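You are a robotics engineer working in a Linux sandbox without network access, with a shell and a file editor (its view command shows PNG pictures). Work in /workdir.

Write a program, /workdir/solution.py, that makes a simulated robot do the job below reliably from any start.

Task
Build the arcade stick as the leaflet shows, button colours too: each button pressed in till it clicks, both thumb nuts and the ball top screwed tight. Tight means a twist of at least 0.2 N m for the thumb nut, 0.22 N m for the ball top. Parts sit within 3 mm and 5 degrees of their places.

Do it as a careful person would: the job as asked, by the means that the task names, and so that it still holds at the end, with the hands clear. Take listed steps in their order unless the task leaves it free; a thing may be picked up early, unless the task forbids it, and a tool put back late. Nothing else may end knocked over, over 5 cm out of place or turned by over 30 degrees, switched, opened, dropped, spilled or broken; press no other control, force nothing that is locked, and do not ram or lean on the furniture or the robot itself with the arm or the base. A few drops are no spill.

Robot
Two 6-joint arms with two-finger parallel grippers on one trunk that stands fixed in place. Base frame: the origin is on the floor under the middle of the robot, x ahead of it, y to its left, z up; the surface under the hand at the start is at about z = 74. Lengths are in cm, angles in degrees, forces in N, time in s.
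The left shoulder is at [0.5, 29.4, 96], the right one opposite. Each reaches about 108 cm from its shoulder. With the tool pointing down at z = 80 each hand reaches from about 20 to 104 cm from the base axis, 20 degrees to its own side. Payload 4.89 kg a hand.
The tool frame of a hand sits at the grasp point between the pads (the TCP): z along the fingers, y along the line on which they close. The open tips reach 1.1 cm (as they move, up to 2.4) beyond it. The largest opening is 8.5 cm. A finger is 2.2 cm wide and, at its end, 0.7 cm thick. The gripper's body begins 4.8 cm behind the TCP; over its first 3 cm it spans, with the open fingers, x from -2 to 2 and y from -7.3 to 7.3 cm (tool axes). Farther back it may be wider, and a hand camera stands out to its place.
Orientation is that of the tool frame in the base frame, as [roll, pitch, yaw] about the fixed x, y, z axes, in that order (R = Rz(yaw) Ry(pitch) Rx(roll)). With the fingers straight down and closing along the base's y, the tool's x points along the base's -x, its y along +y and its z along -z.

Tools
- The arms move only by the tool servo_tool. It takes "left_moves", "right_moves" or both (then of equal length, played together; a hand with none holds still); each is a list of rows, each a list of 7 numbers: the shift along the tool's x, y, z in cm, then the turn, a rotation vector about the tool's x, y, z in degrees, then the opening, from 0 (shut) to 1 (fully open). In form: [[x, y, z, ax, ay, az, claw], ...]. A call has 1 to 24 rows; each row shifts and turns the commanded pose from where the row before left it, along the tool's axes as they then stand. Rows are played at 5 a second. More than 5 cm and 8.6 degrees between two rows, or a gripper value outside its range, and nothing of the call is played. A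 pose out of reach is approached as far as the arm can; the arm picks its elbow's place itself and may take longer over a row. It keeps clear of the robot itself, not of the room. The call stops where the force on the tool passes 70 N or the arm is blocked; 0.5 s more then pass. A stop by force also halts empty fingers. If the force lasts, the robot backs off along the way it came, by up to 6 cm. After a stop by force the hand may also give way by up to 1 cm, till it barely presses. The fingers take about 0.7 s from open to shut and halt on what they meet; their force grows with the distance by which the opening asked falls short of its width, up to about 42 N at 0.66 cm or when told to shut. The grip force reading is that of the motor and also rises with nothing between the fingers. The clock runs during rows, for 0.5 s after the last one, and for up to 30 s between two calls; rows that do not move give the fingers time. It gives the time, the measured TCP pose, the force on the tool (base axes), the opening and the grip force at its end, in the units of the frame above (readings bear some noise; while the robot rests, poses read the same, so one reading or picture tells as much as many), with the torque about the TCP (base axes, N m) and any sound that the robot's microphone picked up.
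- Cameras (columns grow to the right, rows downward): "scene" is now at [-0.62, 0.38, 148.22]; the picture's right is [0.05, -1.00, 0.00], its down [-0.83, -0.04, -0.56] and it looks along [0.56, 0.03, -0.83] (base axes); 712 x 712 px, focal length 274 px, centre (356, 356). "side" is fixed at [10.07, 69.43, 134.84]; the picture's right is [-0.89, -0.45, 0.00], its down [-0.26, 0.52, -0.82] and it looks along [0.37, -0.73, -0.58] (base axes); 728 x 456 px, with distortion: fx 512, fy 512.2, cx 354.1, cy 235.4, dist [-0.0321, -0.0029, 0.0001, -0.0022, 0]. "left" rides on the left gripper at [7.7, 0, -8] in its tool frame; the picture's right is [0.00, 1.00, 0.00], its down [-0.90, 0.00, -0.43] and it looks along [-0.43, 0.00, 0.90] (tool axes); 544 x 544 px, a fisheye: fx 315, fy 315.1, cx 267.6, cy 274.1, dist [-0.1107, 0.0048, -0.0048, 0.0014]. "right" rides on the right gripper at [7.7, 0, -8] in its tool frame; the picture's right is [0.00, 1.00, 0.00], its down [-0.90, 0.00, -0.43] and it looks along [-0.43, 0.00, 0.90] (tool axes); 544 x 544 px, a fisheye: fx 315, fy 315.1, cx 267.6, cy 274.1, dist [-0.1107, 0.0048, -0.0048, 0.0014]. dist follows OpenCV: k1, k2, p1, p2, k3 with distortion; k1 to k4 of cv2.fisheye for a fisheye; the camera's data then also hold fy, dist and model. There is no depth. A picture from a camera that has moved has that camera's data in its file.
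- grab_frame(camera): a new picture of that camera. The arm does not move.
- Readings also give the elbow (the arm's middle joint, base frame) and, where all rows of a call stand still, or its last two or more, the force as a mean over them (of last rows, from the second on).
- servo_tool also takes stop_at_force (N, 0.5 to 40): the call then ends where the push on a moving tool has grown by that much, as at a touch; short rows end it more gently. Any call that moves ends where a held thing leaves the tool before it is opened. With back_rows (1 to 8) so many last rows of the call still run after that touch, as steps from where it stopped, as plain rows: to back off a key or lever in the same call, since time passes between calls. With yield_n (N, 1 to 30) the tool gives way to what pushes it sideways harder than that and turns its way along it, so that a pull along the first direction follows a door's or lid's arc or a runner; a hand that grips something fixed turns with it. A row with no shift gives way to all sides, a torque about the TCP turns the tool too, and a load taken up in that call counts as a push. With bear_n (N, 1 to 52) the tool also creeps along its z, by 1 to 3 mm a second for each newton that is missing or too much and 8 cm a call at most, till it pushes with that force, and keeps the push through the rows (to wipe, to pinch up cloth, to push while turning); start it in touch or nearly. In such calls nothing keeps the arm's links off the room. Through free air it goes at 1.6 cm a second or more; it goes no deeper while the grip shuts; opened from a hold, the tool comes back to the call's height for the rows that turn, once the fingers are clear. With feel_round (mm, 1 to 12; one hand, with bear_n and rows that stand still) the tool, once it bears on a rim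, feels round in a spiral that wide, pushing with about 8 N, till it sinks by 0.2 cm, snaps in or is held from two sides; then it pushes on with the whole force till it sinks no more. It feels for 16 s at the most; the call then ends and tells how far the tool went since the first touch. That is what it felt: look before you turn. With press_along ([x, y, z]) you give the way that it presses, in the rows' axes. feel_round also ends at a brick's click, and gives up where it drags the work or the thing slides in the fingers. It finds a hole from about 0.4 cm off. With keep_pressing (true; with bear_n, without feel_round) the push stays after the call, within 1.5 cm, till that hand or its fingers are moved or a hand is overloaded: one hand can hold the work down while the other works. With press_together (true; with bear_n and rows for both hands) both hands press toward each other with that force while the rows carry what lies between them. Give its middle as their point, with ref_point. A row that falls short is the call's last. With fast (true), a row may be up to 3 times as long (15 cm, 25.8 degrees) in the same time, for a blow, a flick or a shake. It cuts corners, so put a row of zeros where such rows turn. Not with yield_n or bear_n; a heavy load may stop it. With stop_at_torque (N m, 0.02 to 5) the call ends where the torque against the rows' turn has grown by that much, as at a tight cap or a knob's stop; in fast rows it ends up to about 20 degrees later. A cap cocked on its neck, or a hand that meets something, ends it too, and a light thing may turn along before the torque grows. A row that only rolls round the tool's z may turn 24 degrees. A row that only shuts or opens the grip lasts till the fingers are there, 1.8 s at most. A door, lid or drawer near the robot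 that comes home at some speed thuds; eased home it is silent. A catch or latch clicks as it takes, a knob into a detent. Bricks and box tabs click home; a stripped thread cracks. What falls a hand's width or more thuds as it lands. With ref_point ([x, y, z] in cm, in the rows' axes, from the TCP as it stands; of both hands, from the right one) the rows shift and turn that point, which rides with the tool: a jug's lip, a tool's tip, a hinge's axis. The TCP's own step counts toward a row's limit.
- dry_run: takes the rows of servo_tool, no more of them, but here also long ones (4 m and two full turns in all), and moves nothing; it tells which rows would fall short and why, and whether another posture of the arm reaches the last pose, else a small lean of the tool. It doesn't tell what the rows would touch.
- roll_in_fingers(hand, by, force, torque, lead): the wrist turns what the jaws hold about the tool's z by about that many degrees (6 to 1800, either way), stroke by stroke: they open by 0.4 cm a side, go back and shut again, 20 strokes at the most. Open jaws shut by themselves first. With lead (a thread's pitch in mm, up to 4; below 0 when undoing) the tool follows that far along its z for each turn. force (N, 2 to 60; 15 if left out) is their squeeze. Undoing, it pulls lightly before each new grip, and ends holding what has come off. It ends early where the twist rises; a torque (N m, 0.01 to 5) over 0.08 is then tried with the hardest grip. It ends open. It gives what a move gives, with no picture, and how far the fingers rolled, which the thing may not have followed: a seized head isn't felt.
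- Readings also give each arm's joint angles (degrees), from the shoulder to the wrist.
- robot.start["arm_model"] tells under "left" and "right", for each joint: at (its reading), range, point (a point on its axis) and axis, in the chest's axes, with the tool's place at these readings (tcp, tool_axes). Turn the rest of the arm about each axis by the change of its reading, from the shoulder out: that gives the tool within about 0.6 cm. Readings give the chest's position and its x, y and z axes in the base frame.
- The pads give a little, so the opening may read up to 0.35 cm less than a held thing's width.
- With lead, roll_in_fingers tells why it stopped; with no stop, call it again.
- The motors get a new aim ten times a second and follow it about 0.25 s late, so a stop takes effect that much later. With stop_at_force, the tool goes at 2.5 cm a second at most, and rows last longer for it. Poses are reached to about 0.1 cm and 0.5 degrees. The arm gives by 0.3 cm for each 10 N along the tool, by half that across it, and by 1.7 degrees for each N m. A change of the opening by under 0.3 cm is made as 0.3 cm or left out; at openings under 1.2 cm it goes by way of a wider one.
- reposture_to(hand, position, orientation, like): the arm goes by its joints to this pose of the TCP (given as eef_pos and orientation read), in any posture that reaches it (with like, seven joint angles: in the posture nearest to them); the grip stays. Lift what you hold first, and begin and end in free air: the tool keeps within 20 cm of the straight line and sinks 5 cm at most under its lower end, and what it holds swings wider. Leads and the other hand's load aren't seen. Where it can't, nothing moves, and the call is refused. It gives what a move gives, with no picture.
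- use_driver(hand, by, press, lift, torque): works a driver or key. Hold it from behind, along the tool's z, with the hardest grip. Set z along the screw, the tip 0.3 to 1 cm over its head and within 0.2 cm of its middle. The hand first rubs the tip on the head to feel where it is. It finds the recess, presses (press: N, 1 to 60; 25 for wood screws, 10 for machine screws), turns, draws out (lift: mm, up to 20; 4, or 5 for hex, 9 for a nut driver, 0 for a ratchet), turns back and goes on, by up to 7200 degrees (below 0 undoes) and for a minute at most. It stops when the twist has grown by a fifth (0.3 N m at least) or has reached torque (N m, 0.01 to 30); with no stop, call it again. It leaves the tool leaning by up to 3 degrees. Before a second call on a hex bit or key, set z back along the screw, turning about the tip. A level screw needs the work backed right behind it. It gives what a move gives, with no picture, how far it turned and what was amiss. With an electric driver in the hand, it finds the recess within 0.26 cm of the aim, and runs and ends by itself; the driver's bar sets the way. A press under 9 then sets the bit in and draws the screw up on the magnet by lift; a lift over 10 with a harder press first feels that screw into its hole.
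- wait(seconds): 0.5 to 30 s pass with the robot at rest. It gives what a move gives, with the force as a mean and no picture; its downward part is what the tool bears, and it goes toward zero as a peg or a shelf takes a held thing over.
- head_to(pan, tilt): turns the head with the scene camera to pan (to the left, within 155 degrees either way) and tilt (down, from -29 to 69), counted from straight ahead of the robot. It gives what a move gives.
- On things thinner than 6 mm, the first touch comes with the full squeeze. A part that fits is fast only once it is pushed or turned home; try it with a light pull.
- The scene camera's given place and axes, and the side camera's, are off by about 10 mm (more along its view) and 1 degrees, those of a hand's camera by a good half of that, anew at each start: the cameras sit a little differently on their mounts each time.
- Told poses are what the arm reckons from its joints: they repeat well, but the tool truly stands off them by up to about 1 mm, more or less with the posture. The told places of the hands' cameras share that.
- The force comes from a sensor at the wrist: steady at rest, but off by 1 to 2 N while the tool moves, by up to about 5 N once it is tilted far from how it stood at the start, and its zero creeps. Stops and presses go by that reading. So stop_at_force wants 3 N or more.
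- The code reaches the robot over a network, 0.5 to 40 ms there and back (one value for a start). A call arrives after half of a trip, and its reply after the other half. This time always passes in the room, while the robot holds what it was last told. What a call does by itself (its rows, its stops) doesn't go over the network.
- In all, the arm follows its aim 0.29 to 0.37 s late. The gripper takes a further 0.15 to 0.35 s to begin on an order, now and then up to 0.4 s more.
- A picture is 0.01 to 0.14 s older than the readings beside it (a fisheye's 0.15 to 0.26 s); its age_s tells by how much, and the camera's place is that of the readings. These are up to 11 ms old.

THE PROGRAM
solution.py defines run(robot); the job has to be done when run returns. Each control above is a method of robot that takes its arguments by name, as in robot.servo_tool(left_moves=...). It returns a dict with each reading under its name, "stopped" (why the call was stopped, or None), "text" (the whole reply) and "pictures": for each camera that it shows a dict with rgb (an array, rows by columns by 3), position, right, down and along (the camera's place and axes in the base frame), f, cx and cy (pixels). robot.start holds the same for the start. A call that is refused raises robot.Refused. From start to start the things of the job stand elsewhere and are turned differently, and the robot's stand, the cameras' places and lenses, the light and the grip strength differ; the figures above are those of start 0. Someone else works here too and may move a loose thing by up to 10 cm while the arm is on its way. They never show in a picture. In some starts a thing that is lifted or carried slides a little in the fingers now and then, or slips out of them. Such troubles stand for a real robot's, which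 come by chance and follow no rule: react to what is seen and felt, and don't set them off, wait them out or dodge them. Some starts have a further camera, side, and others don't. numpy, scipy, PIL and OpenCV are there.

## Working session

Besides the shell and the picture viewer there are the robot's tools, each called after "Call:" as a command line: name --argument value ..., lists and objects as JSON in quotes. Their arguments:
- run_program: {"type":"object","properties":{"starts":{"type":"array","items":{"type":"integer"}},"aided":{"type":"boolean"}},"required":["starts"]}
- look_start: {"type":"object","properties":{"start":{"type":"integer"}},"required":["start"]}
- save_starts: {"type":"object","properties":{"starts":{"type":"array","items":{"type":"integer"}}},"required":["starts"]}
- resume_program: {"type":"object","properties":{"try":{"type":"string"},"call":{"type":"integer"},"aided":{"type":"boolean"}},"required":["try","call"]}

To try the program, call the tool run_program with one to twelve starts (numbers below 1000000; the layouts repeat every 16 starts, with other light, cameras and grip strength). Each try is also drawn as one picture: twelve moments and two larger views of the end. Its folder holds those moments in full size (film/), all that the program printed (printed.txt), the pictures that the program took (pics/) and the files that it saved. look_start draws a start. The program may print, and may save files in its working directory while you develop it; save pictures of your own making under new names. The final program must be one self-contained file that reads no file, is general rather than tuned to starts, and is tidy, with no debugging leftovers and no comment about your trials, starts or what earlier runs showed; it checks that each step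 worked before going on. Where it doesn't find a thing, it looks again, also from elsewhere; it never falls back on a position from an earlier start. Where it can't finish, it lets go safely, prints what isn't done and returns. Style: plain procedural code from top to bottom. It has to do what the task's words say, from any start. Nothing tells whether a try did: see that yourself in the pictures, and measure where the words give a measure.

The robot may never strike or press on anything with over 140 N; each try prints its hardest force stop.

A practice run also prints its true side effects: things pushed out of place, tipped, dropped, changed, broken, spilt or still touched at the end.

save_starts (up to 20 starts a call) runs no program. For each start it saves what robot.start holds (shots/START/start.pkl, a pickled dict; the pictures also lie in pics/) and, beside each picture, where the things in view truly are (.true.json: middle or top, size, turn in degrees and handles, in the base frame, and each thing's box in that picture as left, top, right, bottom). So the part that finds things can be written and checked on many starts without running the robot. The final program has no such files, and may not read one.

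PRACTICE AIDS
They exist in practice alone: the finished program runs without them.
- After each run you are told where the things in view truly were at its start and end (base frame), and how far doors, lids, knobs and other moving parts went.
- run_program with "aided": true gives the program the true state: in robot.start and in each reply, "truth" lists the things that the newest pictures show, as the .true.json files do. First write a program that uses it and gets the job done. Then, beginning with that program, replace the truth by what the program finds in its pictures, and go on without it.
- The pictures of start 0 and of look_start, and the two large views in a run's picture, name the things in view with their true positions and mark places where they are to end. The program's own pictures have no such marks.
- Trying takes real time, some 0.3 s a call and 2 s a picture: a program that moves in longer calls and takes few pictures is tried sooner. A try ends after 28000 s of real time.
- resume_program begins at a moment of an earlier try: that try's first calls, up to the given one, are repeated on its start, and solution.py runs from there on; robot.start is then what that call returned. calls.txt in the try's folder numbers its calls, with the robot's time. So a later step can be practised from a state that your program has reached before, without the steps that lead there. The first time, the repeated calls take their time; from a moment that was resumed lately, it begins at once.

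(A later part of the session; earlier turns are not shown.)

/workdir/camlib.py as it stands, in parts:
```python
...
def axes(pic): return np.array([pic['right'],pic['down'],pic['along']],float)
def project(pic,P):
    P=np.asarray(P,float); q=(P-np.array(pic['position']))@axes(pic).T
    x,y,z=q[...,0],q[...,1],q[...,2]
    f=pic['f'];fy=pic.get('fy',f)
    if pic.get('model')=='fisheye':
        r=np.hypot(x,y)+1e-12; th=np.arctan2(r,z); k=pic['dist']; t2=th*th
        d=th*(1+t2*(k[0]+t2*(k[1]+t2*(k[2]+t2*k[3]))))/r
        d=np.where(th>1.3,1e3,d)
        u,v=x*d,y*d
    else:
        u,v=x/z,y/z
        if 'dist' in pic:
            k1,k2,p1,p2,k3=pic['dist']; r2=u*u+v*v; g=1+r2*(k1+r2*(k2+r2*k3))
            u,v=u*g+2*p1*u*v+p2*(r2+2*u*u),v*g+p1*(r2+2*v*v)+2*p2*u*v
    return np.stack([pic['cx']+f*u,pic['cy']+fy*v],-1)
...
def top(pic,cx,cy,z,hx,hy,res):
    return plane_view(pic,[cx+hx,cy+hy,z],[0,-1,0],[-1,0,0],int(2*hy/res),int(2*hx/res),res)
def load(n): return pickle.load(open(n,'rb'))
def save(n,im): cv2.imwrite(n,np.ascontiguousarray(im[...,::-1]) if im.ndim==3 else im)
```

```bash
cd /workdir; cut -c1-130 runs/004_start0/printed.txt | grep -v '^$' | head -84; ls -la --time-style=full-iso runs/004_start0 | head
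```

```text
moved 2.1 [39.98, -10.04, 92.0] [179.8, 0.1, -180.0] [0.1, 0.3, -0.1] 8.51 0.0 None
wait 3.1 [40.02, -10.02, 92.03] [-180.0, 0.0, -180.0] [0.2, 0.4, 0.0] 8.51 0.1 None
wait 4.2 [40.01, -10.02, 92.03] [-180.0, 0.0, -180.0] [0.2, 0.5, -0.2] 8.51 0.0 None
wait 5.2 [40.02, -10.02, 92.03] [-180.0, 0.0, -180.0] [0.2, 0.3, -0.1] 8.51 0.0 None
zero 6.0 [40.02, -10.02, 92.03] [-180.0, 0.0, -180.0] [0.2, 0.5, -0.2] 8.51 0.1 None
zero 6.8 [40.02, -10.02, 92.03] [-180.0, 0.0, -180.0] [0.2, 0.3, 0.0] 8.51 0.1 None
zero 7.7 [40.02, -10.02, 92.03] [-180.0, 0.0, -180.0] [0.3, 0.4, -0.2] 8.51 0.1 None
corr 8.5 [40.02, -10.02, 92.03] [-180.0, 0.0, -180.0] [0.3, 0.4, -0.1] 8.51 0.1 None
corr 9.3 [40.0, -9.92, 91.94] [-180.0, 0.0, -180.0] [0.1, 0.5, -0.2] 8.51 0.1 None
corr 10.1 [40.02, -10.02, 92.07] [-180.0, 0.0, -180.0] [0.1, 0.0, 0.1] 8.51 0.1 None
corr 10.9 [40.01, -10.02, 91.93] [-180.0, 0.0, -180.0] [-0.4, 0.1, 0.3] 8.51 0.0 None
corr 11.8 [39.94, -10.01, 92.04] [-180.0, 0.0, -180.0] [-0.1, 0.1, 0.1] 8.51 0.2 None
x.02 12.6 [39.95, -10.01, 92.03] [-180.0, 0.0, -180.0] [-0.1, 0.2, 0.0] 8.51 0.0 None
x.02 13.4 [39.94, -10.02, 92.03] [-180.0, 0.0, -180.0] [-0.2, 0.2, 0.2] 8.51 0.0 None
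x.02 14.2 [39.94, -10.01, 92.03] [-180.0, 0.0, -180.0] [-0.3, 0.2, 0.2] 8.51 0.1 None
x.02 15.1 [39.94, -10.01, 92.03] [-180.0, 0.0, -180.0] [-0.4, 0.0, 0.2] 8.51 0.0 None
x.02 15.9 [39.94, -10.01, 92.03] [-180.0, 0.0, -180.0] [-0.3, 0.1, 0.3] 8.51 0.0 None
x.02 16.7 [39.81, -10.02, 92.06] [-180.0, 0.0, -180.0] [0.0, 0.2, -0.4] 8.51 0.1 None
x.02 17.5 [39.81, -10.02, 92.07] [-180.0, 0.0, -180.0] [0.1, 0.1, -0.3] 8.51 0.1 None
x.02 18.3 [39.81, -10.02, 92.06] [-180.0, 0.0, -180.0] [0.1, 0.0, -0.4] 8.51 0.1 None
y.05 19.1 [39.8, -9.91, 92.05] [-180.0, 0.0, -180.0] [-0.2, -0.1, -0.4] 8.51 0.0 None
y.05 20.0 [39.8, -9.91, 92.06] [-180.0, 0.0, -180.0] [-0.2, -0.1, -0.3] 8.51 0.1 None
y.05 20.8 [39.8, -9.81, 92.04] [-180.0, 0.0, -180.0] [-0.2, -0.3, -0.1] 8.51 0.0 None
y.05 21.6 [39.8, -9.81, 92.05] [-180.0, 0.0, -180.0] [0.0, -0.2, -0.4] 8.51 0.1 None
y.05 22.4 [39.8, -9.73, 92.04] [-180.0, 0.0, -180.0] [0.3, -0.3, -0.4] 8.51 0.0 None
y.05 23.2 [39.8, -9.73, 92.04] [-180.0, 0.0, -180.0] [0.2, 0.0, -0.6] 8.51 0.0 None
y.05 24.1 [39.78, -9.6, 92.02] [-180.0, 0.0, -180.0] [0.1, 0.1, -0.6] 8.51 0.1 None
y.05 24.9 [39.78, -9.6, 92.02] [-180.0, 0.0, -180.0] [0.0, 0.1, -0.8] 8.51 0.1 None
y-.05 25.7 [39.78, -9.59, 92.02] [-180.0, 0.0, -180.0] [0.0, 0.0, -0.7] 8.51 0.1 None
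y-.05 26.5 [39.79, -9.71, 92.04] [-180.0, 0.0, -180.0] [-0.3, 0.5, -0.3] 8.51 0.0 None
y-.05 27.3 [39.79, -9.71, 92.04] [-180.0, 0.0, -180.0] [-0.4, 0.3, -0.2] 8.51 0.1 None
y-.05 28.1 [39.8, -9.79, 92.06] [-180.0, 0.0, -180.0] [-0.1, 0.3, -0.3] 8.51 0.0 None
y-.05 29.0 [39.8, -9.79, 92.05] [-180.0, 0.0, -180.0] [-0.2, 0.2, -0.3] 8.51 0.1 None
y-.05 29.8 [39.79, -9.93, 92.06] [-180.0, 0.0, -180.0] [-0.1, 0.4, 0.0] 8.51 0.1 None
y-.05 30.6 [39.79, -9.93, 92.05] [-180.0, 0.0, -180.0] [0.0, 0.3, 0.2] 8.51 0.1 None
y-.05 31.4 [39.8, -10.02, 92.05] [-180.0, 0.0, -180.0] [-0.6, 0.5, 0.1] 8.51 0.1 None
ry.2 32.2 [39.8, -10.02, 92.04] [-180.0, 0.0, -180.0] [-0.4, 0.6, -0.2] 8.51 0.0 None
ry.2 33.1 [39.81, -10.03, 92.06] [180.0, -0.5, -180.0] [-0.6, 0.4, -0.5] 8.51 0.0 None
ry.2 33.9 [39.81, -10.02, 92.04] [180.0, -0.5, -180.0] [-0.6, 0.5, -0.4] 8.51 0.1 None
ry.2 34.7 [39.81, -10.02, 92.05] [180.0, -0.5, -180.0] [-0.6, 0.2, -0.3] 8.51 0.1 None
moved 35.5 [40.01, -8.0, 91.97] [-179.9, -0.5, -180.0] [-0.1, -0.1, -0.6] 8.51 0.1 None
corr 36.4 [39.94, -7.98, 91.98] [-179.9, 0.0, -180.0] [-0.2, -0.4, -0.5] 8.51 0.1 None
corr 37.2 [40.07, -7.96, 92.0] [180.0, 0.0, -180.0] [-0.2, 0.2, -0.8] 8.51 0.1 None
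corr 38.0 [39.95, -7.99, 91.99] [180.0, 0.0, -180.0] [-0.4, 0.2, -0.5] 8.51 0.1 None
claw 1 42.6 [36.04, 43.98, 92.13] [179.8, 0.0, -180.0] [-0.3, -0.1, -0.5] 8.51 0.0 None
touch 48.3 [45.01, 51.99, 75.09] [179.9, 0.0, -180.0] [0.1, 0.7, 0.4] 8.51 0.3 stopped in row 17 (left hand): the force on the too
wait 49.3 [45.01, 51.99, 75.09] [179.8, 0.0, -180.0] [-0.1, 0.5, 0.4] 8.51 0.4 None
zero 50.1 [45.01, 51.99, 75.09] [179.8, 0.0, -180.0] [-0.2, 0.4, 0.5] 8.51 0.1 None
up 51.0 [45.04, 52.01, 77.1] [179.8, 0.0, -180.0] [0.2, -0.1, -0.5] 8.51 0.0 None
claw 0.8 52.2 [45.03, 52.0, 77.1] [179.8, 0.0, -180.0] [0.1, 0.1, -0.4] 6.84 0.0 None
touch 56.3 [44.98, 51.98, 75.7] [-179.8, 0.1, 180.0] [0.2, 0.3, 0.6] 6.84 0.1 stopped in row 13 (left hand): the force on the tool
wait 57.4 [44.98, 52.0, 75.7] [-179.8, 0.1, 180.0] [0.0, 0.1, 0.5] 6.84 0.1 None
zero 58.2 [44.98, 52.0, 75.7] [-179.8, 0.1, 180.0] [0.2, 0.4, 0.2] 6.84 0.2 None
up 59.0 [44.99, 52.01, 77.68] [-179.8, 0.2, 180.0] [-0.3, 0.6, -0.5] 6.84 0.0 None
claw 0.6 60.6 [44.97, 51.98, 77.72] [-179.8, 0.2, 180.0] [-0.5, 0.1, -0.1] 5.13 0.1 None
touch 64.3 [45.05, 52.08, 76.08] [179.8, 0.1, 180.0] [-0.1, 0.3, 0.5] 5.13 0.1 stopped in row 11 (left hand): the force on the too
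wait 65.4 [45.04, 52.07, 76.08] [179.7, 0.1, 180.0] [-0.5, 0.2, 0.2] 5.13 0.0 None
zero 66.2 [45.04, 52.07, 76.08] [179.7, 0.1, 180.0] [-0.3, 0.3, 0.3] 5.13 0.0 None
up 67.0 [45.01, 52.06, 78.03] [179.7, 0.2, 180.0] [-0.8, 0.1, -0.3] 5.13 0.1 None
claw 0.4 68.2 [45.0, 52.04, 78.05] [179.7, 0.2, 180.0] [-0.7, 0.5, 0.2] 3.46 0.1 None
touch 71.8 [45.03, 51.99, 76.33] [-179.8, -0.3, 179.9] [-0.5, 0.0, -0.3] 3.46 0.1 stopped in row 10 (left hand): the force on the 
wait 72.8 [45.04, 51.99, 76.33] [-179.8, -0.3, 179.9] [-0.2, 0.2, 0.1] 3.46 0.2 None
zero 73.6 [45.04, 51.99, 76.34] [-179.8, -0.3, 179.9] [-0.4, 0.1, -0.2] 3.46 0.2 None
up 74.4 [45.05, 52.02, 78.25] [-179.8, -0.3, 179.9] [0.0, 0.4, -0.6] 3.46 0.0 None
claw 0.2 75.8 [45.03, 52.0, 78.28] [-179.8, -0.3, 179.9] [-0.1, -0.1, -0.3] 1.71 0.1 None
touch 79.3 [44.99, 51.96, 76.42] [-179.9, 0.2, 179.9] [-0.4, 0.0, 0.3] 1.71 0.0 stopped in row 10 (left hand): the force on the to
wait 80.3 [44.99, 51.96, 76.42] [-179.9, 0.2, 179.9] [-0.6, 0.0, 0.0] 1.71 0.0 None
zero 81.2 [44.99, 51.96, 76.42] [-179.9, 0.2, 179.9] [-0.8, 0.0, 0.0] 1.71 0.1 None
up 82.0 [45.0, 51.99, 78.42] [-179.9, 0.3, 179.9] [-0.2, 0.0, -0.7] 1.71 0.2 None
claw 0.1 83.2 [44.99, 51.97, 78.44] [-179.9, 0.3, 179.9] [0.1, -0.1, -0.7] 0.87 0.1 None
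touch 86.6 [44.99, 52.07, 76.45] [179.7, -0.2, 180.0] [-0.3, -0.2, 0.1] 0.87 0.0 stopped in row 10 (left hand): the force on the t
wait 87.7 [44.99, 52.07, 76.45] [179.6, -0.2, 179.9] [-0.6, -0.1, -0.3] 0.87 0.1 None
zero 88.5 [44.99, 52.07, 76.45] [179.6, -0.2, 179.9] [-0.4, -0.1, -0.3] 0.87 0.1 None
up 89.3 [45.02, 52.07, 78.44] [179.6, -0.2, 179.9] [-0.3, 0.0, -0.7] 0.87 0.0 None
claw 0 90.5 [45.01, 52.04, 78.44] [179.8, -0.2, -179.9] [-0.6, 0.0, -0.6] 0.0 33.9 None
touch 94.0 [45.0, 51.94, 76.39] [179.8, -0.2, -179.9] [0.4, -0.4, 0.7] 0.0 33.9 stopped in row 10 (left hand): the force on the to
wait 95.0 [45.0, 51.94, 76.39] [179.8, -0.2, -179.9] [0.1, -0.3, 0.4] 0.0 33.5 None
zero 95.9 [45.0, 51.95, 76.39] [179.8, -0.2, -179.9] [0.2, -0.4, 0.3] 0.0 33.9 None
up 96.7 [45.05, 51.98, 78.36] [-179.9, 0.0, -179.9] [-0.1, 0.0, -0.9] 0.0 34.5 None
t: 96.7
left_eef_pos: [45.05, 51.98, 78.36]
left_orientation: [-179.9, 0.0, -179.9]
left_contact_force: [-0.1, 0.0, -0.9]
left_torque: [0.02, -0.01, 0.0]
total 9780
drwxr-xr-x 4 agent agent    4096 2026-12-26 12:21:41.176010010 +0000 .
drwxr-xr-x 5 agent agent    4096 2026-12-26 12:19:45.920015186 +0000 ..
-rw-r--r-- 1 agent agent  888429 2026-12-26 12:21:27.632301133 +0000 G0.pkl
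-rw-r--r-- 1 agent agent  382666 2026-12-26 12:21:27.644010617 +0000 G0.png
-rw-r--r-- 1 agent agent  888429 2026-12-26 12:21:20.386605345 +0000 G1.pkl
-rw-r--r-- 1 agent agent  385678 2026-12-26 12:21:20.400010943 +0000 G1.png
-rw-r--r-- 1 agent agent  888429 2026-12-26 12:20:36.598878077 +0000 G10.pkl
-rw-r--r-- 1 agent agent  382827 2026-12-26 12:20:36.624012909 +0000 G10.png
-rw-r--r-- 1 agent agent  888429 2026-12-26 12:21:13.522193911 +0000 G2.pkl
```

```bash
cd /workdir; cat > lib0.py <<'E'
import numpy as np, cv2, pickle
from scipy.spatial.transform import Rotation as Rot
DOWN=np.diag([-1.,1,-1])
S={};CMD={};CLAW={'left':1,'right':1}
def rz(a): return Rot.from_euler('z',a,degrees=True).as_matrix()
def ry(a): return Rot.from_euler('y',a,degrees=True).as_matrix()
def rx(a): return Rot.from_euler('x',a,degrees=True).as_matrix()
def pose(h):
    r=S['r']
    return np.array(r[h+'_eef_pos'],float),Rot.from_euler('xyz',r[h+'_orientation'],degrees=True).as_matrix()
def init(robot):
    S['r']=robot.start
    for h in CLAW:
        CMD[h]=pose(h); CLAW[h]=min(1,robot.start[h+'_finger_gap']/8.5) if robot.start[h+'_finger_force']<5 else 0
def rows_to(p0,R0,p1,R1,claw,step=4.9,ang=8.4):
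    rv=Rot.from_matrix(R0.T@R1).as_rotvec(degrees=True)
    n=max(1,int(np.ceil(max(np.linalg.norm(p1-p0)/step,np.linalg.norm(rv)/ang))))
    rows=[];R=R0
    for i in range(n):
        rows.append([*map(float,R.T@(p1-p0)/n),*map(float,rv/n),claw])
        R=R@Rot.from_rotvec(rv/n,degrees=True).as_matrix()
    return rows
def move(robot,h,p,R,claw=None,step=4.9,ang=8.4,leg=0,still=0,**k):
    if claw is None: claw=CLAW[h]
    CLAW[h]=claw
    p0,R0=CMD[h]; p=np.array(p,float)
    if leg:
        q=p-R[:,2]*leg
        rows=rows_to(p0,R0,q,R,claw,step,ang)+rows_to(q,R,p,R,claw)
    else: rows=rows_to(p0,R0,p,R,claw,step,ang)
    rows+=[[0]*6+[claw]]*still
    CMD[h]=p,R
    for i in range(0,len(rows),24):
        r=robot.servo_tool(**{h+'_moves':rows[i:i+24]},**k); S['r']=r
        if r['stopped']:
            print('stopped',r['stopped']); CMD[h]=pose(h)[0],R; break
    return r
def err(h):
    p,R=pose(h)
    return np.round(p-CMD[h][0],2),np.round(Rot.from_matrix(R@CMD[h][1].T).as_rotvec(degrees=True),1)
def snap(robot,cam,name):
    r=robot.grab_frame(camera=cam)
    pic=r['pictures'][cam]
    pickle.dump(pic,open(name+'.pkl','wb'))
    return pic
def show(tag,r,h='left'):
    print(tag,r['t'],r[h+'_eef_pos'],r[h+'_orientation'],'F',r[h+'_contact_force'],'T',r[h+'_torque'],'gap',r[h+'_finger_gap'],r[h+'_finger_force'],r['stopped'])
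def view_pose(target,dist,yaw,pitch=0,roll=0):
    R=rz(yaw)@rx(roll)@ry(-pitch)@DOWN
    cam=np.array(target,float)-R@np.array([-.43,0,.9])*dist
    return cam-R@np.array([7.7,0,-8]),R
E
cat > sol_body.py <<'E'
def run(robot):
    init(robot)
    T={t['name']:np.array(t['centre']) for t in robot.start['truth']}
    o=T['dust washer']-[44.2,-26.5,75.7]
    P=o+[51.5,30.5,76.8]; C=o+[56.5,6,76]
    i=0
    for d,yaw,pit,roll,leg in [(22,0,0,0,.3),(20,70,-15,0,.3),(18,110,0,0,.5),(20,30,-25,20,.5),(20,-30,-25,-15,.24),(18,-80,0,0,.24),(19,-40,15,0,1),(17,0,-25,0,1)]:
        p,R=view_pose(P,d,yaw,pit,roll)
        r=move(robot,'left',p,R,leg=leg,still=2); print(leg,err('left'),r['t'],p)
        snap(robot,'left','P%d'%i); i+=1
    i=0
    for c,d,yaw,pit,roll,leg in [(0,22,0,0,0,.3),(0,20,0,-25,0,.3),(0,19,-70,0,0,.3),(7,18,-70,-10,0,.3),(7,18,0,0,0,.3),(7,18,50,0,0,.3),(-7,18,60,0,0,.3),(-7,18,0,0,0,.3),(-7,18,-60,0,0,.3)]:
        p,R=view_pose(C+[0,c,0],d,yaw,pit,roll)
        r=move(robot,'left',p,R,leg=leg,still=2); print(leg,err('left'),r['t'],p)
        snap(robot,'left','C%d'%i); i+=1
    i=0
    for n,d,yaw,pit in [('encoder board',15,0,0),('encoder board',16,-70,0),('encoder board',16,70,10),('lever unit',19,70,10),('lever unit',19,0,10),('lever unit',19,-70,10)]:
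        p,R=view_pose(T[n],d,yaw,pit)
        r=move(robot,'left',p,R,leg=.3,still=2); print(err('left'),r['t'],p)
        snap(robot,'left','B%d'%i); i+=1
E
cat lib0.py sol_body.py > solution.py
```

```text
(no output)
```

Call:
run_program --starts '[0,3,5]' --aided true

```text
start 0: the program ran to its end; ended at 63 s after 46 calls; force stops 0; side effects: none; picture: runs/005_start0/film.png
truly, at the start (base frame, cm): encoder board middle [40.0, 3.5, 75.2], turned -90.0 degrees; lever unit middle [34.6, 13.3, 78.6], turned -5.0 degrees; top panel middle [51.5, 30.5, 76.6], turned 0.0 degrees; shaft sleeve middle [44.1, -3.2, 76.2], turned 37.0 degrees; dust washer middle [44.2, -26.5, 75.7], turned -90.0 degrees; thumb nut middle [43.8, -20.5, 75.3], turned -55.0 degrees; thumb nut middle [36.4, -7.7, 75.3], turned -123.0 degrees; ball top middle [35.3, -17.8, 76.3], turned -64.0 degrees; blue arcade button middle [56.6, -20.0, 76.0], turned -90.0 degrees; blue arcade button middle [47.3, -31.7, 76.0], turned 79.0 degrees; red arcade button middle [62.8, -13.5, 76.0], turned -90.0 degrees; red arcade button middle [50.4, -20.0, 76.0], turned -90.0 degrees; yellow arcade button middle [72.2, -23.4, 75.4], turned -12.0 degrees; yellow arcade button middle [48.1, -12.9, 76.0], turned -173.0 degrees; green arcade button middle [56.6, -26.5, 76.0], turned -90.0 degrees; green arcade button middle [62.8, -20.0, 76.0], turned -90.0 degrees
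truly, at the end (base frame, cm): encoder board middle [40.0, 3.5, 75.2], turned -90.0 degrees; lever unit middle [34.6, 13.3, 78.6], turned -5.0 degrees; top panel middle [51.5, 30.5, 76.6], turned 0.0 degrees; shaft sleeve middle [44.1, -3.2, 76.2], turned 37.0 degrees; dust washer middle [44.2, -26.5, 75.7], turned -90.0 degrees; thumb nut middle [43.8, -20.5, 75.3], turned -55.0 degrees; thumb nut middle [36.4, -7.7, 75.3], turned -123.0 degrees; ball top middle [35.3, -17.8, 76.3], turned -64.0 degrees; blue arcade button middle [56.6, -20.0, 76.0], turned -90.0 degrees; blue arcade button middle [47.3, -31.7, 76.0], turned 79.0 degrees; red arcade button middle [62.8, -13.5, 76.0], turned -90.0 degrees; red arcade button middle [50.4, -20.0, 76.0], turned -90.0 degrees; yellow arcade button middle [72.2, -23.4, 75.4], turned -12.0 degrees; yellow arcade button middle [48.1, -12.9, 76.0], turned -173.0 degrees; green arcade button middle [56.6, -26.5, 76.0], turned -90.0 degrees; green arcade button middle [62.8, -20.0, 76.0], turned -90.0 degrees
0.3 (array([ 0.03,  0.03, -0.03]), array([0., 0., 0.])) 2.7 [49.74 30.5  88.6 ]
0.3 (array([ 0.03,  0.02, -0.03]), array([ 0.2,  0. , -0. ])) 5.8 [52.08788379 32.11519743 86.6921954 ]
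0.5 (array([ 0.02,  0.01, -0.03]), array([0.2, 0.1, 0. ])) 8.3 [51.51368081 30.4624123  85.        ]
0.5 (array([ 0.06,  0.05, -0.02]), array([-0.1,  0. ,  0.2])) 11.5 [56.06850687 29.4081252  85.67392553]
0.24 (array([0.05, 0.09, 0.01]), array([ 0.1, -0.2, -0. ])) 14.6 [55.67565482 30.91143509 85.92165708]
0.24 (array([-0.02,  0.05, -0.07]), array([-0.1, -0.2,  0.2])) 17.3 [51.49305407 30.53939231 85.        ]
1 (array([-0.01,  0.05, -0.06]), array([-0.1, -0.1, -0.2])) 19.8 [49.3479985  32.30574367 85.46828007]
1 (array([-0.01,  0.05, -0.04]), array([-0.1,  0.1,  0.1])) 22.5 [54.93857335 30.5        83.25122572]
0.3 (array([ 0.01,  0.01, -0.03]), array([ 0.1, -0.1,  0.2])) 25.0 [54.74  6.   87.8 ]
0.3 (array([0.04, 0.09, 0.01]), array([-0.2, -0.2, -0. ])) 26.8 [59.91050561  6.         85.44343431]
0.3 (array([0.  , 0.09, 0.02]), array([-0. ,  0. ,  0.2])) 29.9 [56.33925053  6.44165553 85.1       ]
0.3 (array([ 0.04,  0.1 , -0.02]), array([ 0. , -0.1,  0.2])) 31.6 [56.97353467 11.69897419 84.0823695 ]
0.3 (array([0.01, 0.1 , 0.02]), array([-0. , -0.2,  0. ])) 34.7 [56.46 13.   84.2 ]
0.3 (array([0.01, 0.04, 0.03]), array([ 0.2, -0.1, -0.2])) 37.1 [56.4742885  12.96935822 84.2       ]
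0.3 (array([ 0.03,  0.08, -0.06]), array([-0.1,  0.1, -0.1])) 39.0 [56.48       -1.03464102 84.2       ]
0.3 (array([ 0.06,  0.05, -0.03]), array([-0.1,  0.1,  0.2])) 41.9 [56.46 -1.   84.2 ]
0.3 (array([ 0.05,  0.02, -0.03]), array([-0.1,  0.1,  0.1])) 44.8 [56.48       -0.96535898 84.2       ]
(array([ 0.05, -0.01, -0.02]), array([-0. , -0.2,  0. ])) 47.7 [41.25  3.5  80.7 ]
(array([ 0.06,  0.02, -0.02]), array([ 0.2, -0.2,  0.1])) 50.7 [40.28045652  2.72945205 81.6       ]
(array([ 0.11, -0.02, -0.05]), array([0. , 0.1, 0.2])) 55.4 [39.89609224  3.21451576 81.64516112]
(array([-0.01, -0.07, -0.03]), array([0. , 0.1, 0.1])) 57.3 [33.90123299 11.38015342 87.48013591]
(array([ 0.  , -0.05, -0.02]), array([ 0.1, -0.1,  0.1])) 60.4 [32.55694194 13.3        87.48013591]
(array([-0.  , -0.05, -0.03]), array([-0.2, -0.2, -0.1])) 63.4 [33.90123299 15.21984658 87.48013591]

start 3: the program ran to its end; ended at 63 s after 46 calls; force stops 0; side effects: none; picture: runs/005_start3/film.png
truly, at the start (base frame, cm): encoder board middle [30.0, 3.5, 75.2], turned -90.0 degrees; lever unit middle [25.9, 14.8, 78.6], turned -172.0 degrees; top panel middle [41.5, 30.5, 76.6], turned 0.0 degrees; shaft sleeve middle [23.7, 1.8, 76.2], turned 135.0 degrees; dust washer middle [34.2, -26.5, 75.7], turned -90.0 degrees; thumb nut middle [29.7, -7.7, 75.3], turned -89.0 degrees; thumb nut middle [34.9, 1.9, 75.3], turned 10.0 degrees; ball top middle [24.6, -13.4, 76.3], turned -144.0 degrees; blue arcade button middle [40.1, -20.1, 76.0], turned -9.0 degrees; blue arcade button middle [28.3, -29.6, 76.0], turned 6.0 degrees; red arcade button middle [52.8, -13.5, 76.0], turned -90.0 degrees; red arcade button middle [24.5, -4.2, 76.0], turned -89.0 degrees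; yellow arcade button middle [60.0, -26.7, 75.4], turned 11.0 degrees; yellow arcade button middle [40.4, -13.5, 76.0], turned -90.0 degrees; green arcade button middle [46.9, -23.0, 76.0], turned -130.0 degrees; green arcade button middle [52.8, -20.0, 76.0], turned -90.0 degrees
truly, at the end (base frame, cm): encoder board middle [30.0, 3.5, 75.2], turned -90.0 degrees; lever unit middle [25.9, 14.8, 78.6], turned -172.0 degrees; top panel middle [41.5, 30.5, 76.6], turned 0.0 degrees; shaft sleeve middle [23.7, 1.8, 76.2], turned 135.0 degrees; dust washer middle [34.2, -26.5, 75.7], turned -90.0 degrees; thumb nut middle [29.7, -7.7, 75.3], turned -89.0 degrees; thumb nut middle [34.9, 1.9, 75.3], turned 10.0 degrees; ball top middle [24.6, -13.4, 76.3], turned -144.0 degrees; blue arcade button middle [40.1, -20.1, 76.0], turned -9.0 degrees; blue arcade button middle [28.3, -29.6, 76.0], turned 6.0 degrees; red arcade button middle [52.8, -13.5, 76.0], turned -90.0 degrees; red arcade button middle [24.5, -4.2, 76.0], turned -89.0 degrees; yellow arcade button middle [60.0, -26.7, 75.4], turned 11.0 degrees; yellow arcade button middle [40.4, -13.5, 76.0], turned -90.0 degrees; green arcade button middle [46.9, -23.0, 76.0], turned -130.0 degrees; green arcade button middle [52.8, -20.0, 76.0], turned -90.0 degrees
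0.3 (array([-0.03,  0.02,  0.01]), array([0., 0., 0.])) 2.7 [39.74 30.5  88.6 ]
0.3 (array([-0.05, -0.04,  0.04]), array([-0.2, -0.1,  0.1])) 5.8 [42.08788379 32.11519743 86.6921954 ]
0.5 (array([-0.04, -0.03,  0.03]), array([0.1, 0.1, 0.1])) 8.2 [41.51368081 30.4624123  85.        ]
0.5 (array([ 0.01, -0.02,  0.01]), array([ 0.1, -0.1, -0.2])) 11.5 [46.06850687 29.4081252  85.67392553]
0.24 (array([0.  , 0.01, 0.03]), array([-0. ,  0.2, -0.1])) 14.6 [45.67565482 30.91143509 85.92165708]
0.24 (array([-0.  ,  0.01,  0.  ]), array([-0.2, -0.1,  0.2])) 17.2 [41.49305407 30.53939231 85.        ]
1 (array([-0.09, -0.01,  0.03]), array([ 0. , -0.1,  0. ])) 19.7 [39.3479985  32.30574367 85.46828007]
1 (array([-0.05,  0.01,  0.05]), array([ 0.1, -0.1,  0.2])) 22.3 [44.93857335 30.5        83.25122572]
0.3 (array([-0.06,  0.01, -0.05]), array([ 0.1, -0.1, -0.1])) 24.8 [44.74  6.   87.8 ]
0.3 (array([ 0.01,  0.06, -0.01]), array([-0.1, -0.2,  0. ])) 26.6 [49.91050561  6.         85.44343431]
0.3 (array([0.  , 0.06, 0.  ]), array([ 0.2, -0. ,  0.3])) 29.7 [46.33925053  6.44165553 85.1       ]
0.3 (array([-0.  ,  0.08,  0.03]), array([0.1, 0. , 0.1])) 31.4 [46.97353467 11.69897419 84.0823695 ]
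0.3 (array([-0.03,  0.06,  0.05]), array([0., 0., 0.])) 34.4 [46.46 13.   84.2 ]
0.3 (array([-0.04,  0.08,  0.06]), array([-0., -0.,  0.])) 36.9 [46.4742885  12.96935822 84.2       ]
0.3 (array([ 0.  ,  0.  , -0.01]), array([-0.1,  0.1, -0.3])) 38.8 [46.48       -1.03464102 84.2       ]
0.3 (array([ 0.03, -0.03,  0.  ]), array([-0.,  0., -0.])) 41.6 [46.46 -1.   84.2 ]
0.3 (array([ 0.01, -0.06,  0.03]), array([0. , 0.1, 0.1])) 44.5 [46.48       -0.96535898 84.2       ]
(array([ 0.02, -0.01,  0.06]), array([-0.1,  0. , -0.2])) 47.3 [31.25  3.5  80.7 ]
(array([-0.  , -0.07,  0.01]), array([-0.1,  0.1, -0. ])) 50.4 [30.28045652  2.72945205 81.6       ]
(array([ 0.02, -0.03, -0.02]), array([-0. , -0.1, -0. ])) 55.1 [29.89609224  3.21451576 81.64516112]
(array([ 0.04, -0.09,  0.02]), array([-0. , -0.1, -0. ])) 56.9 [25.20123299 12.88015342 87.48013591]
(array([-0.01, -0.1 ,  0.01]), array([0.1, 0.2, 0. ])) 60.0 [23.85694194 14.8        87.48013591]
(array([-0.02, -0.08,  0.04]), array([ 0.2, -0.2,  0. ])) 63.0 [25.20123299 16.71984658 87.48013591]

start 5: the program ran to its end; ended at 65 s after 46 calls; force stops 0; side effects: none; picture: runs/005_start5/film.png
truly, at the start (base frame, cm): encoder board middle [48.0, 7.0, 75.2], turned -93.0 degrees; lever unit middle [50.0, 19.5, 78.6], turned -90.0 degrees; top panel middle [61.5, 35.5, 76.6], turned 0.0 degrees; shaft sleeve middle [54.7, 10.4, 76.2], turned 63.0 degrees; dust washer middle [54.2, -21.5, 75.7], turned -90.0 degrees; thumb nut middle [49.1, -1.0, 75.3], turned 57.0 degrees; thumb nut middle [42.6, 4.5, 74.8], turned -88.0 degrees; ball top middle [44.7, -14.8, 76.3], turned 122.0 degrees; blue arcade button middle [66.6, -15.0, 76.0], turned -90.0 degrees; blue arcade button middle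 [47.7, -25.5, 76.0], turned 140.0 degrees; red arcade button middle [70.1, -5.9, 76.0], turned -178.0 degrees; red arcade button middle [52.1, -14.6, 76.0], turned 103.0 degrees; yellow arcade button middle [82.2, -22.5, 75.4], turned 136.0 degrees; yellow arcade button middle [60.4, -8.5, 76.0], turned -90.0 degrees; green arcade button middle [66.6, -21.5, 76.0], turned -90.0 degrees; green arcade button middle [76.1, -12.0, 76.0], turned 103.0 degrees
truly, at the end (base frame, cm): encoder board middle [48.0, 7.0, 75.2], turned -93.0 degrees; lever unit middle [50.0, 19.5, 78.6], turned -90.0 degrees; top panel middle [61.5, 35.5, 76.6], turned 0.0 degrees; shaft sleeve middle [54.7, 10.4, 76.2], turned 63.0 degrees; dust washer middle [54.2, -21.5, 75.7], turned -90.0 degrees; thumb nut middle [49.1, -1.0, 75.3], turned 57.0 degrees; thumb nut middle [42.6, 4.5, 74.8], turned -88.0 degrees; ball top middle [44.7, -14.8, 76.3], turned 122.0 degrees; blue arcade button middle [66.6, -15.0, 76.0], turned -90.0 degrees; blue arcade button middle [47.7, -25.5, 76.0], turned 140.0 degrees; red arcade button middle [70.1, -5.9, 76.0], turned -178.0 degrees; red arcade button middle [52.1, -14.6, 76.0], turned 103.0 degrees; yellow arcade button middle [82.2, -22.5, 75.4], turned 136.0 degrees; yellow arcade button middle [60.4, -8.5, 76.0], turned -90.0 degrees; green arcade button middle [66.6, -21.5, 76.0], turned -90.0 degrees; green arcade button middle [76.1, -12.0, 76.0], turned 103.0 degrees
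0.3 (array([0.01, 0.03, 0.02]), array([ 0., -0., -0.])) 2.6 [59.74 35.5  88.6 ]
0.3 (array([-0.03,  0.04,  0.02]), array([ 0.1, -0. , -0.2])) 5.8 [62.08788379 37.11519743 86.6921954 ]
0.5 (array([-0.04, -0.  ,  0.02]), array([-0.1, -0.1, -0.1])) 8.3 [61.51368081 35.4624123  85.        ]
0.5 (array([ 0.02,  0.1 , -0.03]), array([-0. ,  0.1,  0. ])) 11.7 [66.06850687 34.4081252  85.67392553]
0.24 (array([-0.04,  0.04, -0.  ]), array([ 0.2, -0. ,  0.1])) 14.9 [65.67565482 35.91143509 85.92165708]
0.24 (array([-0.06,  0.02,  0.01]), array([ 0.1,  0. , -0. ])) 17.6 [61.49305407 35.53939231 85.        ]
1 (array([-0.04, -0.01, -0.08]), array([-0.1, -0.1,  0.1])) 20.2 [59.3479985  37.30574367 85.46828007]
1 (array([-0.03,  0.06, -0.04]), array([-0.2, -0.1, -0.1])) 23.0 [64.93857335 35.5        83.25122572]
0.3 (array([-0.03,  0.08,  0.  ]), array([-0.2, -0.1, -0.1])) 25.6 [64.74 11.   87.8 ]
0.3 (array([-0.04,  0.07, -0.04]), array([ 0.1, -0. , -0. ])) 27.5 [69.91050561 11.         85.44343431]
0.3 (array([0.01, 0.04, 0.02]), array([-0.1, -0. ,  0.1])) 30.7 [66.33925053 11.44165553 85.1       ]
0.3 (array([0.02, 0.08, 0.01]), array([ 0. , -0.3,  0.1])) 32.5 [66.97353467 16.69897419 84.0823695 ]
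0.3 (array([-0.01,  0.12, -0.02]), array([0.1, 0. , 0.1])) 35.6 [66.46 18.   84.2 ]
0.3 (array([-0.02,  0.08,  0.02]), array([ 0.1,  0.2, -0.2])) 38.2 [66.4742885  17.96935822 84.2       ]
0.3 (array([-0.01,  0.07,  0.03]), array([-0.2, -0.1,  0. ])) 40.2 [66.48        3.96535898 84.2       ]
0.3 (array([0.  , 0.05, 0.01]), array([-0.3,  0.1,  0.2])) 43.2 [66.46  4.   84.2 ]
0.3 (array([0.01, 0.03, 0.04]), array([-0.1,  0. ,  0.1])) 46.1 [66.48        4.03464102 84.2       ]
(array([ 0.01,  0.05, -0.02]), array([-0. , -0.3, -0.1])) 49.1 [49.25  7.   80.7 ]
(array([0.01, 0.03, 0.01]), array([-0.1, -0.1,  0.1])) 52.3 [48.28045652  6.22945205 81.6       ]
(array([ 0.03, -0.06, -0.03]), array([-0. , -0.1, -0.1])) 57.0 [47.89609224  6.71451576 81.64516112]
(array([-0.04,  0.04, -0.02]), array([-0. , -0.1, -0.1])) 59.0 [49.30123299 17.58015342 87.48013591]
(array([-0.03, -0.01,  0.01]), array([ 0. , -0.2,  0. ])) 62.2 [47.95694194 19.5        87.48013591]
(array([-0.03,  0.06, -0.  ]), array([-0. , -0.2,  0.1])) 65.3 [49.30123299 21.41984658 87.48013591]
```

```bash
cd /workdir; for d in runs/00[5-7]*; do echo $d; ls -l --time-style=full-iso $d/P0.pkl $d/B5.pkl; done
```

```text
runs/005_start0
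-rw-r--r-- 1 agent agent 888429 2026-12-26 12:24:40.431584751 +0000 runs/005_start0/B5.pkl
-rw-r--r-- 1 agent agent 888429 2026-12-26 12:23:22.026069094 +0000 runs/005_start0/P0.pkl
runs/005_start3
-rw-r--r-- 1 agent agent 888429 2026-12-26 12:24:37.762760407 +0000 runs/005_start3/B5.pkl
-rw-r--r-- 1 agent agent 888429 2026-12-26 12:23:18.422314978 +0000 runs/005_start3/P0.pkl
runs/005_start5
-rw-r--r-- 1 agent agent 888429 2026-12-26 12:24:38.112053637 +0000 runs/005_start5/B5.pkl
-rw-r--r-- 1 agent agent 888429 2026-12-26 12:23:20.732005539 +0000 runs/005_start5/P0.pkl
```

```bash
cd /workdir; python3 -c "
from camlib import *
ims=[top(load(f'runs/005_start0/P{i}.pkl'),51.5,30.5,76.8,14,10,0.04) for i in (0,1,5)]
save('tmp/a.png',np.hstack(ims))
import numpy as np
im=ims[0]; g=im.min(2); m=(g<70).astype(np.uint8)
n,l,st,c=cv2.connectedComponentsWithStats(m)
for i in range(1,n):
    if 100<st[i,4]<6000: print(np.round([14-c[i,1]*.04,10-c[i,0]*.04],2),round(2*np.sqrt(st[i,4]/np.pi)*.04,2))
"
```

```text
[ 6.7  -6.75] 1.43
[ 3.14 -7.47] 1.77
[ 8.97 -9.79] 1.49
[10.37  0.61] 2.54
[10.41 -3.39] 2.48
[6.36 1.4 ] 2.69
[ 6.4  -2.62] 2.61
[4.58 5.78] 2.06
[2.5  1.41] 2.78
[ 2.5  -2.57] 2.75
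[0.98 5.81] 2.2
[-1.33 -6.71] 0.7
[-1.4   0.01] 2.87
[-1.4  -3.99] 2.82
[-3.24  9.16] 2.62
[-2.61  5.83] 2.29
[-7.21 -0.5 ] 2.26
[-10.59  -6.42] 0.53
```

View /workdir/tmp/a.png

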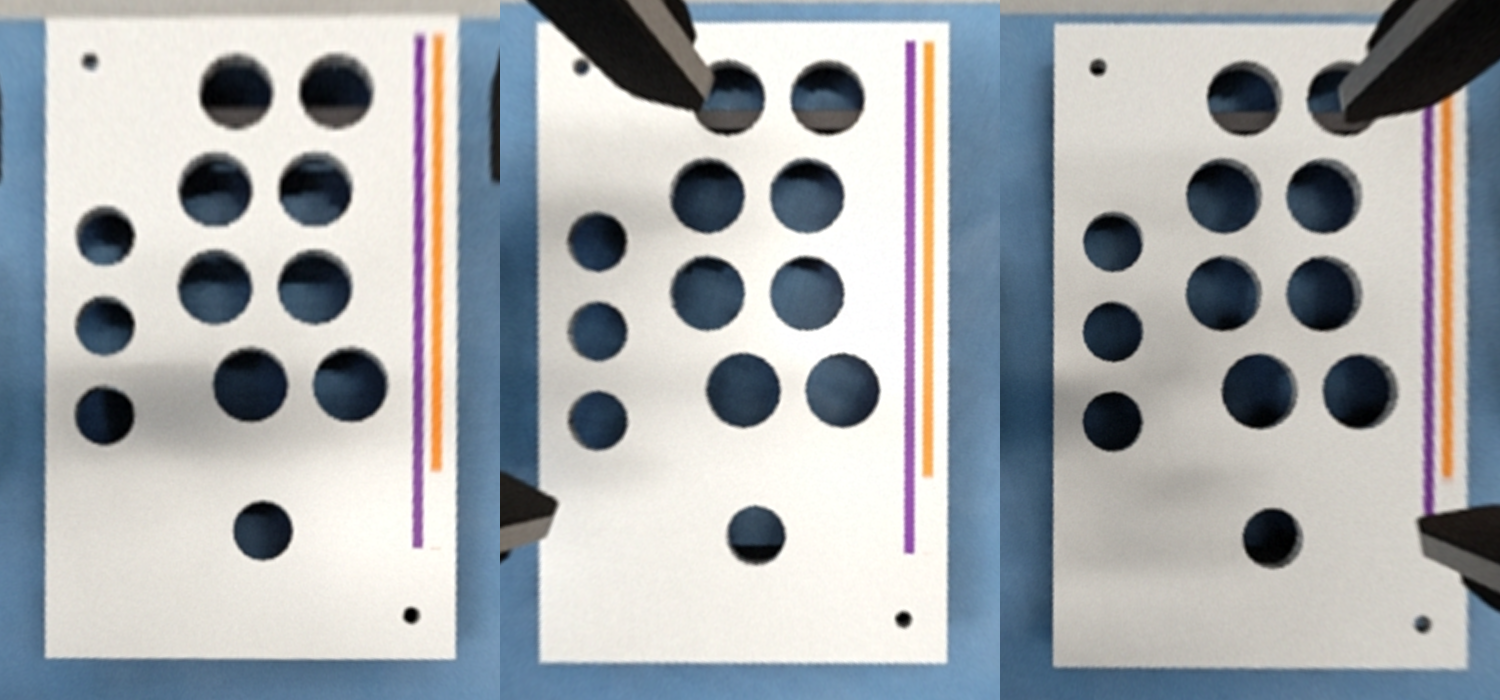

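```bash
cd /workdir; cat > tmp/cal0.py <<'E'
import sys; sys.path.insert(0,'.')
from camlib import *
from scipy.spatial.transform import Rotation as Rot
from scipy.optimize import least_squares
H0=np.array([(-1.9,0,1.43),(-1.9,-3.9,1.43),(1.9,1.4,1.43),(1.9,-2.5,1.43),(5.7,1.4,1.43),(5.7,-2.5,1.43),(9.5,.6,1.43),(9.5,-3.3,1.43),(-3,5.7,1.15),(.5,5.7,1.15),(4,5.7,1.15),(-7.5,-.5,1.15),(-10.8,-6.3,.3),(10.8,6.3,.3)])
def mounted(pic,c,intr=None):
    A=axes(pic); q=dict(pic)
    q['position']=np.array(pic['position'])+c[:3]@A
    q['right'],q['down'],q['along']=Rot.from_rotvec(c[3:6]).as_matrix()@A
    if intr is not None:
        q['f']=pic['f']+intr[0];q['fy']=pic['fy']+intr[0];q['cx']=pic['cx']+intr[1];q['cy']=pic['cy']+intr[2]
    return q
def model(H,LW):
    P=[];N=[]
    for x,y,r in H:
        n=48 if r>.6 else 12
        a=np.arange(n)*2*np.pi/n; d=np.c_[np.cos(a),np.sin(a),0*a]
        P.append([x,y,0]+r*d);N.append(-d)
    for s in(1,-1):
        t=np.linspace(-12,12,50);P.append(np.c_[t,0*t+s*LW[1],0*t]);N.append(np.tile([0,s,0],(50,1)))
        t=np.linspace(-7.5,7.5,30);P.append(np.c_[0*t+s*LW[0],t,0*t]);N.append(np.tile([s,0,0],(30,1)))
    return np.vstack(P),np.vstack(N)
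def edges(img,uv,n,reach):
    s=np.arange(-reach-1,reach+1.01,.25)
    m=(uv[:,None]+s[None,:,None]*n[:,None]).astype(np.float32)
    p=cv2.remap(img,m[...,0],m[...,1],cv2.INTER_CUBIC)
    g=p[:,:-8]-p[:,8:]; k=g[:,1:-1].argmax(1)+1; i=np.arange(len(k))
    a,b,c=g[i,k-1],g[i,k],g[i,k+1]
    off=s[k+4]+.25*np.clip(.5*(a-c)/np.minimum(a-2*b+c,-1e-6),-1,1)
    return off,b
def solve(pics,p0,free,intr=False):
    x=np.r_[np.zeros(6),p0,0,0,0,0,0,0,H0.ravel(),12.5,8]
    def parts(x):
        P,N=model(x[15:57].reshape(-1,3),x[57:59]);R=Rot.from_rotvec(x[9:12]).as_matrix()
        return P@R.T+x[6:9],N@R.T,[mounted(p,x,x[12:15]) for p in pics]
    imgs=[p['rgb'].astype(np.float32).mean(2) for p in pics]
    for it,reach in enumerate([12,8,5,3,2,2,2]):
        P,N,cams=parts(x);obs=[]
        for c,img in zip(cams,imgs):
            uv=project(c,P);T=project(c,P+.01*np.cross(N,[0,0,1]))-uv;n=np.c_[T[:,1],-T[:,0]];n/=np.linalg.norm(n,axis=1)[:,None]+1e-12
            n*=np.sign(((project(c,P+.01*N)-uv)*n).sum(1))[:,None]
            off,st=edges(img,uv,n,reach)
            v=c['position']-P;v/=np.linalg.norm(v,axis=1)[:,None]
            ok=(st>25)&((v*N).sum(1)<0.0)&(np.hypot(uv[:,0]-268,uv[:,1]-274)<255)
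            obs.append((ok,(uv+n*off[:,None])[ok],n[ok]))
        idx=list(range(12))+([12,13,14] if intr and it>3 else [])+(list(range(15,59)) if free and it>3 else [])
        def res(z):
            y=x.copy();y[idx]=z;P,N,cams=parts(y)
            return np.concatenate([((project(c,P[ok])-q)*n).sum(1) for c,(ok,q,n) in zip(cams,obs)])
        r=least_squares(res,x[idx],loss='cauchy',f_scale=max(.4,reach/5),x_scale='jac',max_nfev=15);x[idx]=r.x
    k=0;per=[]
    for ok,q,n in obs: per.append(np.median(abs(r.fun[k:k+len(q)])));k+=len(q)
    print('cam',np.round(x[:3],3),np.round(np.degrees(x[3:6]),2),'panel',np.round(x[6:9]-p0,3),np.round(np.degrees(x[9:12]),2),'intr',np.round(x[12:15],2),'res',np.round(per,2),len(r.fun))
    return x
if __name__=='__main__':
  Hs=[]
  for s,p0 in[(0,[51.5,30.5,76.8]),(3,[41.5,30.5,76.8]),(5,[61.5,35.5,76.8])]:
    pics=[load(f'runs/005_start{s}/P{i}.pkl') for i in range(8)]
    x=solve(pics,np.array(p0),True);Hs.append(x[15:]);np.save(f'tmp/cal{s}.npy',x)
    solve(pics,np.array(p0),True,True)
  Hs=np.array(Hs);print(np.round(Hs[:,:42].reshape(3,-1,3).transpose(1,0,2).reshape(14,9),3));print(Hs[:,42:])
E
time python3 tmp/cal0.py
```

```text
cam [-0.202 -0.3    0.21 ] [-0.05 -0.57  0.4 ] panel [ 0.123 -0.011  0.013] [-0.13 -0.08  0.43] intr [0. 0. 0.] res [0.2  0.1  0.14 0.31 0.18 0.14 0.16 0.14] 3264
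cam [-0.203 -0.304  0.197] [ 0.21 -0.58  0.41] panel [ 0.115 -0.012  0.007] [-0.12 -0.1   0.43] intr [0.52 0.04 1.25] res [0.2  0.1  0.13 0.32 0.18 0.13 0.15 0.15] 3263Traceback (most recent call last):
  File "/workdir/tmp/cal0.py", line 59, in <module>
    x=solve(pics,np.array(p0),True);Hs.append(x[15:]);np.save(f'tmp/cal{s}.npy',x)
  File "/workdir/tmp/cal0.py", line 50, in solve
    r=least_squares(res,x[idx],loss='cauchy',f_scale=max(.4,reach/5),x_scale='jac',max_nfev=15);x[idx]=r.x
    return func(*args, **kwargs)
    result = trf(vector_fun.fun, vector_fun.jac, x0, f0, J0, lb, ub, ftol, xtol,
                 gtol, max_nfev, x_scale, loss_function, tr_solver,
                 tr_options.copy(), verbose, callback=callback_wrapped)
    return trf_no_bounds(
        fun, jac, x0, f0, J0, ftol, xtol, gtol, max_nfev, x_scale,
        loss_function, tr_solver, tr_options, verbose, callback=callback)
    f_new = fun(x_new)
    self._update_fun()
    ~~~~~~~~~~~~~~~~^^
    self.f = self.fun_wrapped(xp_copy(self.x))
             ~~~~~~~~~~~~~~~~^^^^^^^^^^^^^^^^^
    return np.atleast_1d(self.fun(x))
                         ~~~~~~~~^^^
    return self.f(x, *self.args, **self.kwargs)
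           ~~~~~~^^^^^^^^^^^^^^^^^^^^^^^^^^^^^^
  File "/workdir/tmp/cal0.py", line 49, in res
    return np.concatenate([((project(c,P[ok])-q)*n).sum(1) for c,(ok,q,n) in zip(cams,obs)])
                                       ~^^^^
IndexError: boolean index did not match indexed array along axis 0; size of axis is 796 but size of corresponding boolean axis is 760

real	0m4.982s
user	0m8.556s
sys	0m0.153s
```

```bash
cd /workdir; sed -i 's/for x,y,r in H:/for j,(x,y,r) in enumerate(H):/; s/n=48 if r>.6 else 12/n=48 if j<12 else 12/' tmp/cal0.py
python3 - <<'E'
s=open('tmp/cal0.py').read()
s=s.replace("(list(range(15,59)) if free and it>3 else [])","(list(range(15,59)) if free and it>2 else [])")
s=s.replace("for c,(ok,q,n) in zip(cams,obs)])\n","for c,(ok,q,n) in zip(cams,obs)]+[(y[15:57]-H0.ravel())*.3])\n")
open('tmp/cal0.py','w').write(s)
E
export OMP_NUM_THREADS=1 OPENBLAS_NUM_THREADS=1; time python3 tmp/cal0.py
```

```text
cam [-0.203 -0.301  0.214] [-0.04 -0.57  0.41] panel [ 0.123 -0.011  0.012] [-0.13 -0.08  0.43] intr [0. 0. 0.] res [0.19 0.1  0.14 0.31 0.19 0.14 0.17 0.14] 3306
cam [-0.203 -0.303  0.194] [ 0.2  -0.58  0.41] panel [ 0.115 -0.012  0.008] [-0.12 -0.1   0.43] intr [0.53 0.05 1.24] res [0.2  0.1  0.13 0.32 0.18 0.13 0.16 0.14] 3305
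cam [-0.385 -0.199 -0.284] [0.34 0.33 0.18] panel [-0.084 -0.068 -0.003] [-0.04 -0.05 -0.08] intr [0. 0. 0.] res [0.13 0.14 0.23 0.11 0.11 0.21 0.15 0.14] 3294
cam [-0.385 -0.196 -0.273] [0.35 0.36 0.19] panel [-0.083 -0.068 -0.001] [-0.04 -0.05 -0.07] intr [-0.4  -0.17  0.12] res [0.13 0.15 0.25 0.11 0.12 0.22 0.14 0.14] 3295
cam [ 0.207 -0.325  0.498] [0.24 0.7  0.19] panel [-0.08   0.086  0.029] [-0.05  0.05  0.11] intr [0. 0. 0.] res [0.14 0.13 0.15 0.11 0.21 0.13 0.15 0.15] 3306
cam [ 0.211 -0.329  0.465] [0.51 0.65 0.17] panel [-0.091  0.082  0.024] [-0.03  0.01  0.1 ] intr [1.02 0.29 1.38] res [0.14 0.13 0.14 0.11 0.2  0.11 0.13 0.14] 3256
[[-1.8150e+00 -9.0000e-03  1.4710e+00 -1.8000e+00 -4.0000e-03  1.4630e+00
  -1.8130e+00 -4.0000e-03  1.4730e+00]
 [-1.8120e+00 -3.9390e+00  1.4690e+00 -1.7980e+00 -3.9080e+00  1.4580e+00
  -1.8100e+00 -3.9150e+00  1.4730e+00]
 [ 2.0170e+00  1.4040e+00  1.4720e+00  2.0120e+00  1.4020e+00  1.4670e+00
   2.0020e+00  1.4000e+00  1.4710e+00]
 [ 2.0140e+00 -2.5280e+00  1.4670e+00  2.0080e+00 -2.5100e+00  1.4610e+00
   2.0020e+00 -2.5130e+00  1.4690e+00]
 [ 5.8450e+00  1.4010e+00  1.4670e+00  5.8200e+00  1.3980e+00  1.4620e+00
   5.8150e+00  1.3980e+00  1.4710e+00]
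 [ 5.8420e+00 -2.5300e+00  1.4710e+00  5.8170e+00 -2.5100e+00  1.4630e+00
   5.8080e+00 -2.5120e+00  1.4670e+00]
 [ 9.6770e+00  5.9100e-01  1.4670e+00  9.6270e+00  5.9700e-01  1.4570e+00
   9.6220e+00  5.9600e-01  1.4640e+00]
 [ 9.6650e+00 -3.3300e+00  1.4610e+00  9.6280e+00 -3.3140e+00  1.4640e+00
   9.6260e+00 -3.3170e+00  1.4690e+00]
 [-3.0230e+00  5.7440e+00  1.1690e+00 -2.9980e+00  5.7170e+00  1.1700e+00
  -3.0140e+00  5.7180e+00  1.1740e+00]
 [ 5.0900e-01  5.7460e+00  1.1730e+00  5.0500e-01  5.7130e+00  1.1660e+00
   4.9900e-01  5.7180e+00  1.1750e+00]
 [ 4.0320e+00  5.7430e+00  1.1710e+00  4.0160e+00  5.7150e+00  1.1620e+00
   4.0080e+00  5.7170e+00  1.1740e+00]
 [-7.5550e+00 -5.1300e-01  1.1670e+00 -7.5090e+00 -5.0500e-01  1.1590e+00
  -7.5270e+00 -5.0700e-01  1.1730e+00]
 [-1.0873e+01 -6.3590e+00  3.1700e-01 -1.0823e+01 -6.3150e+00  3.1200e-01
  -1.0835e+01 -6.3240e+00  3.3600e-01]
 [ 1.0906e+01  6.3560e+00  3.1700e-01  1.0841e+01  6.3080e+00  3.1500e-01
   1.0840e+01  6.3240e+00  3.3200e-01]]
[[12.61269414  8.08240723]
 [12.54543386  8.03956549]
 [12.54603729  8.03556455]]
real	0m10.144s
user	0m10.006s
sys	0m0.104s
```

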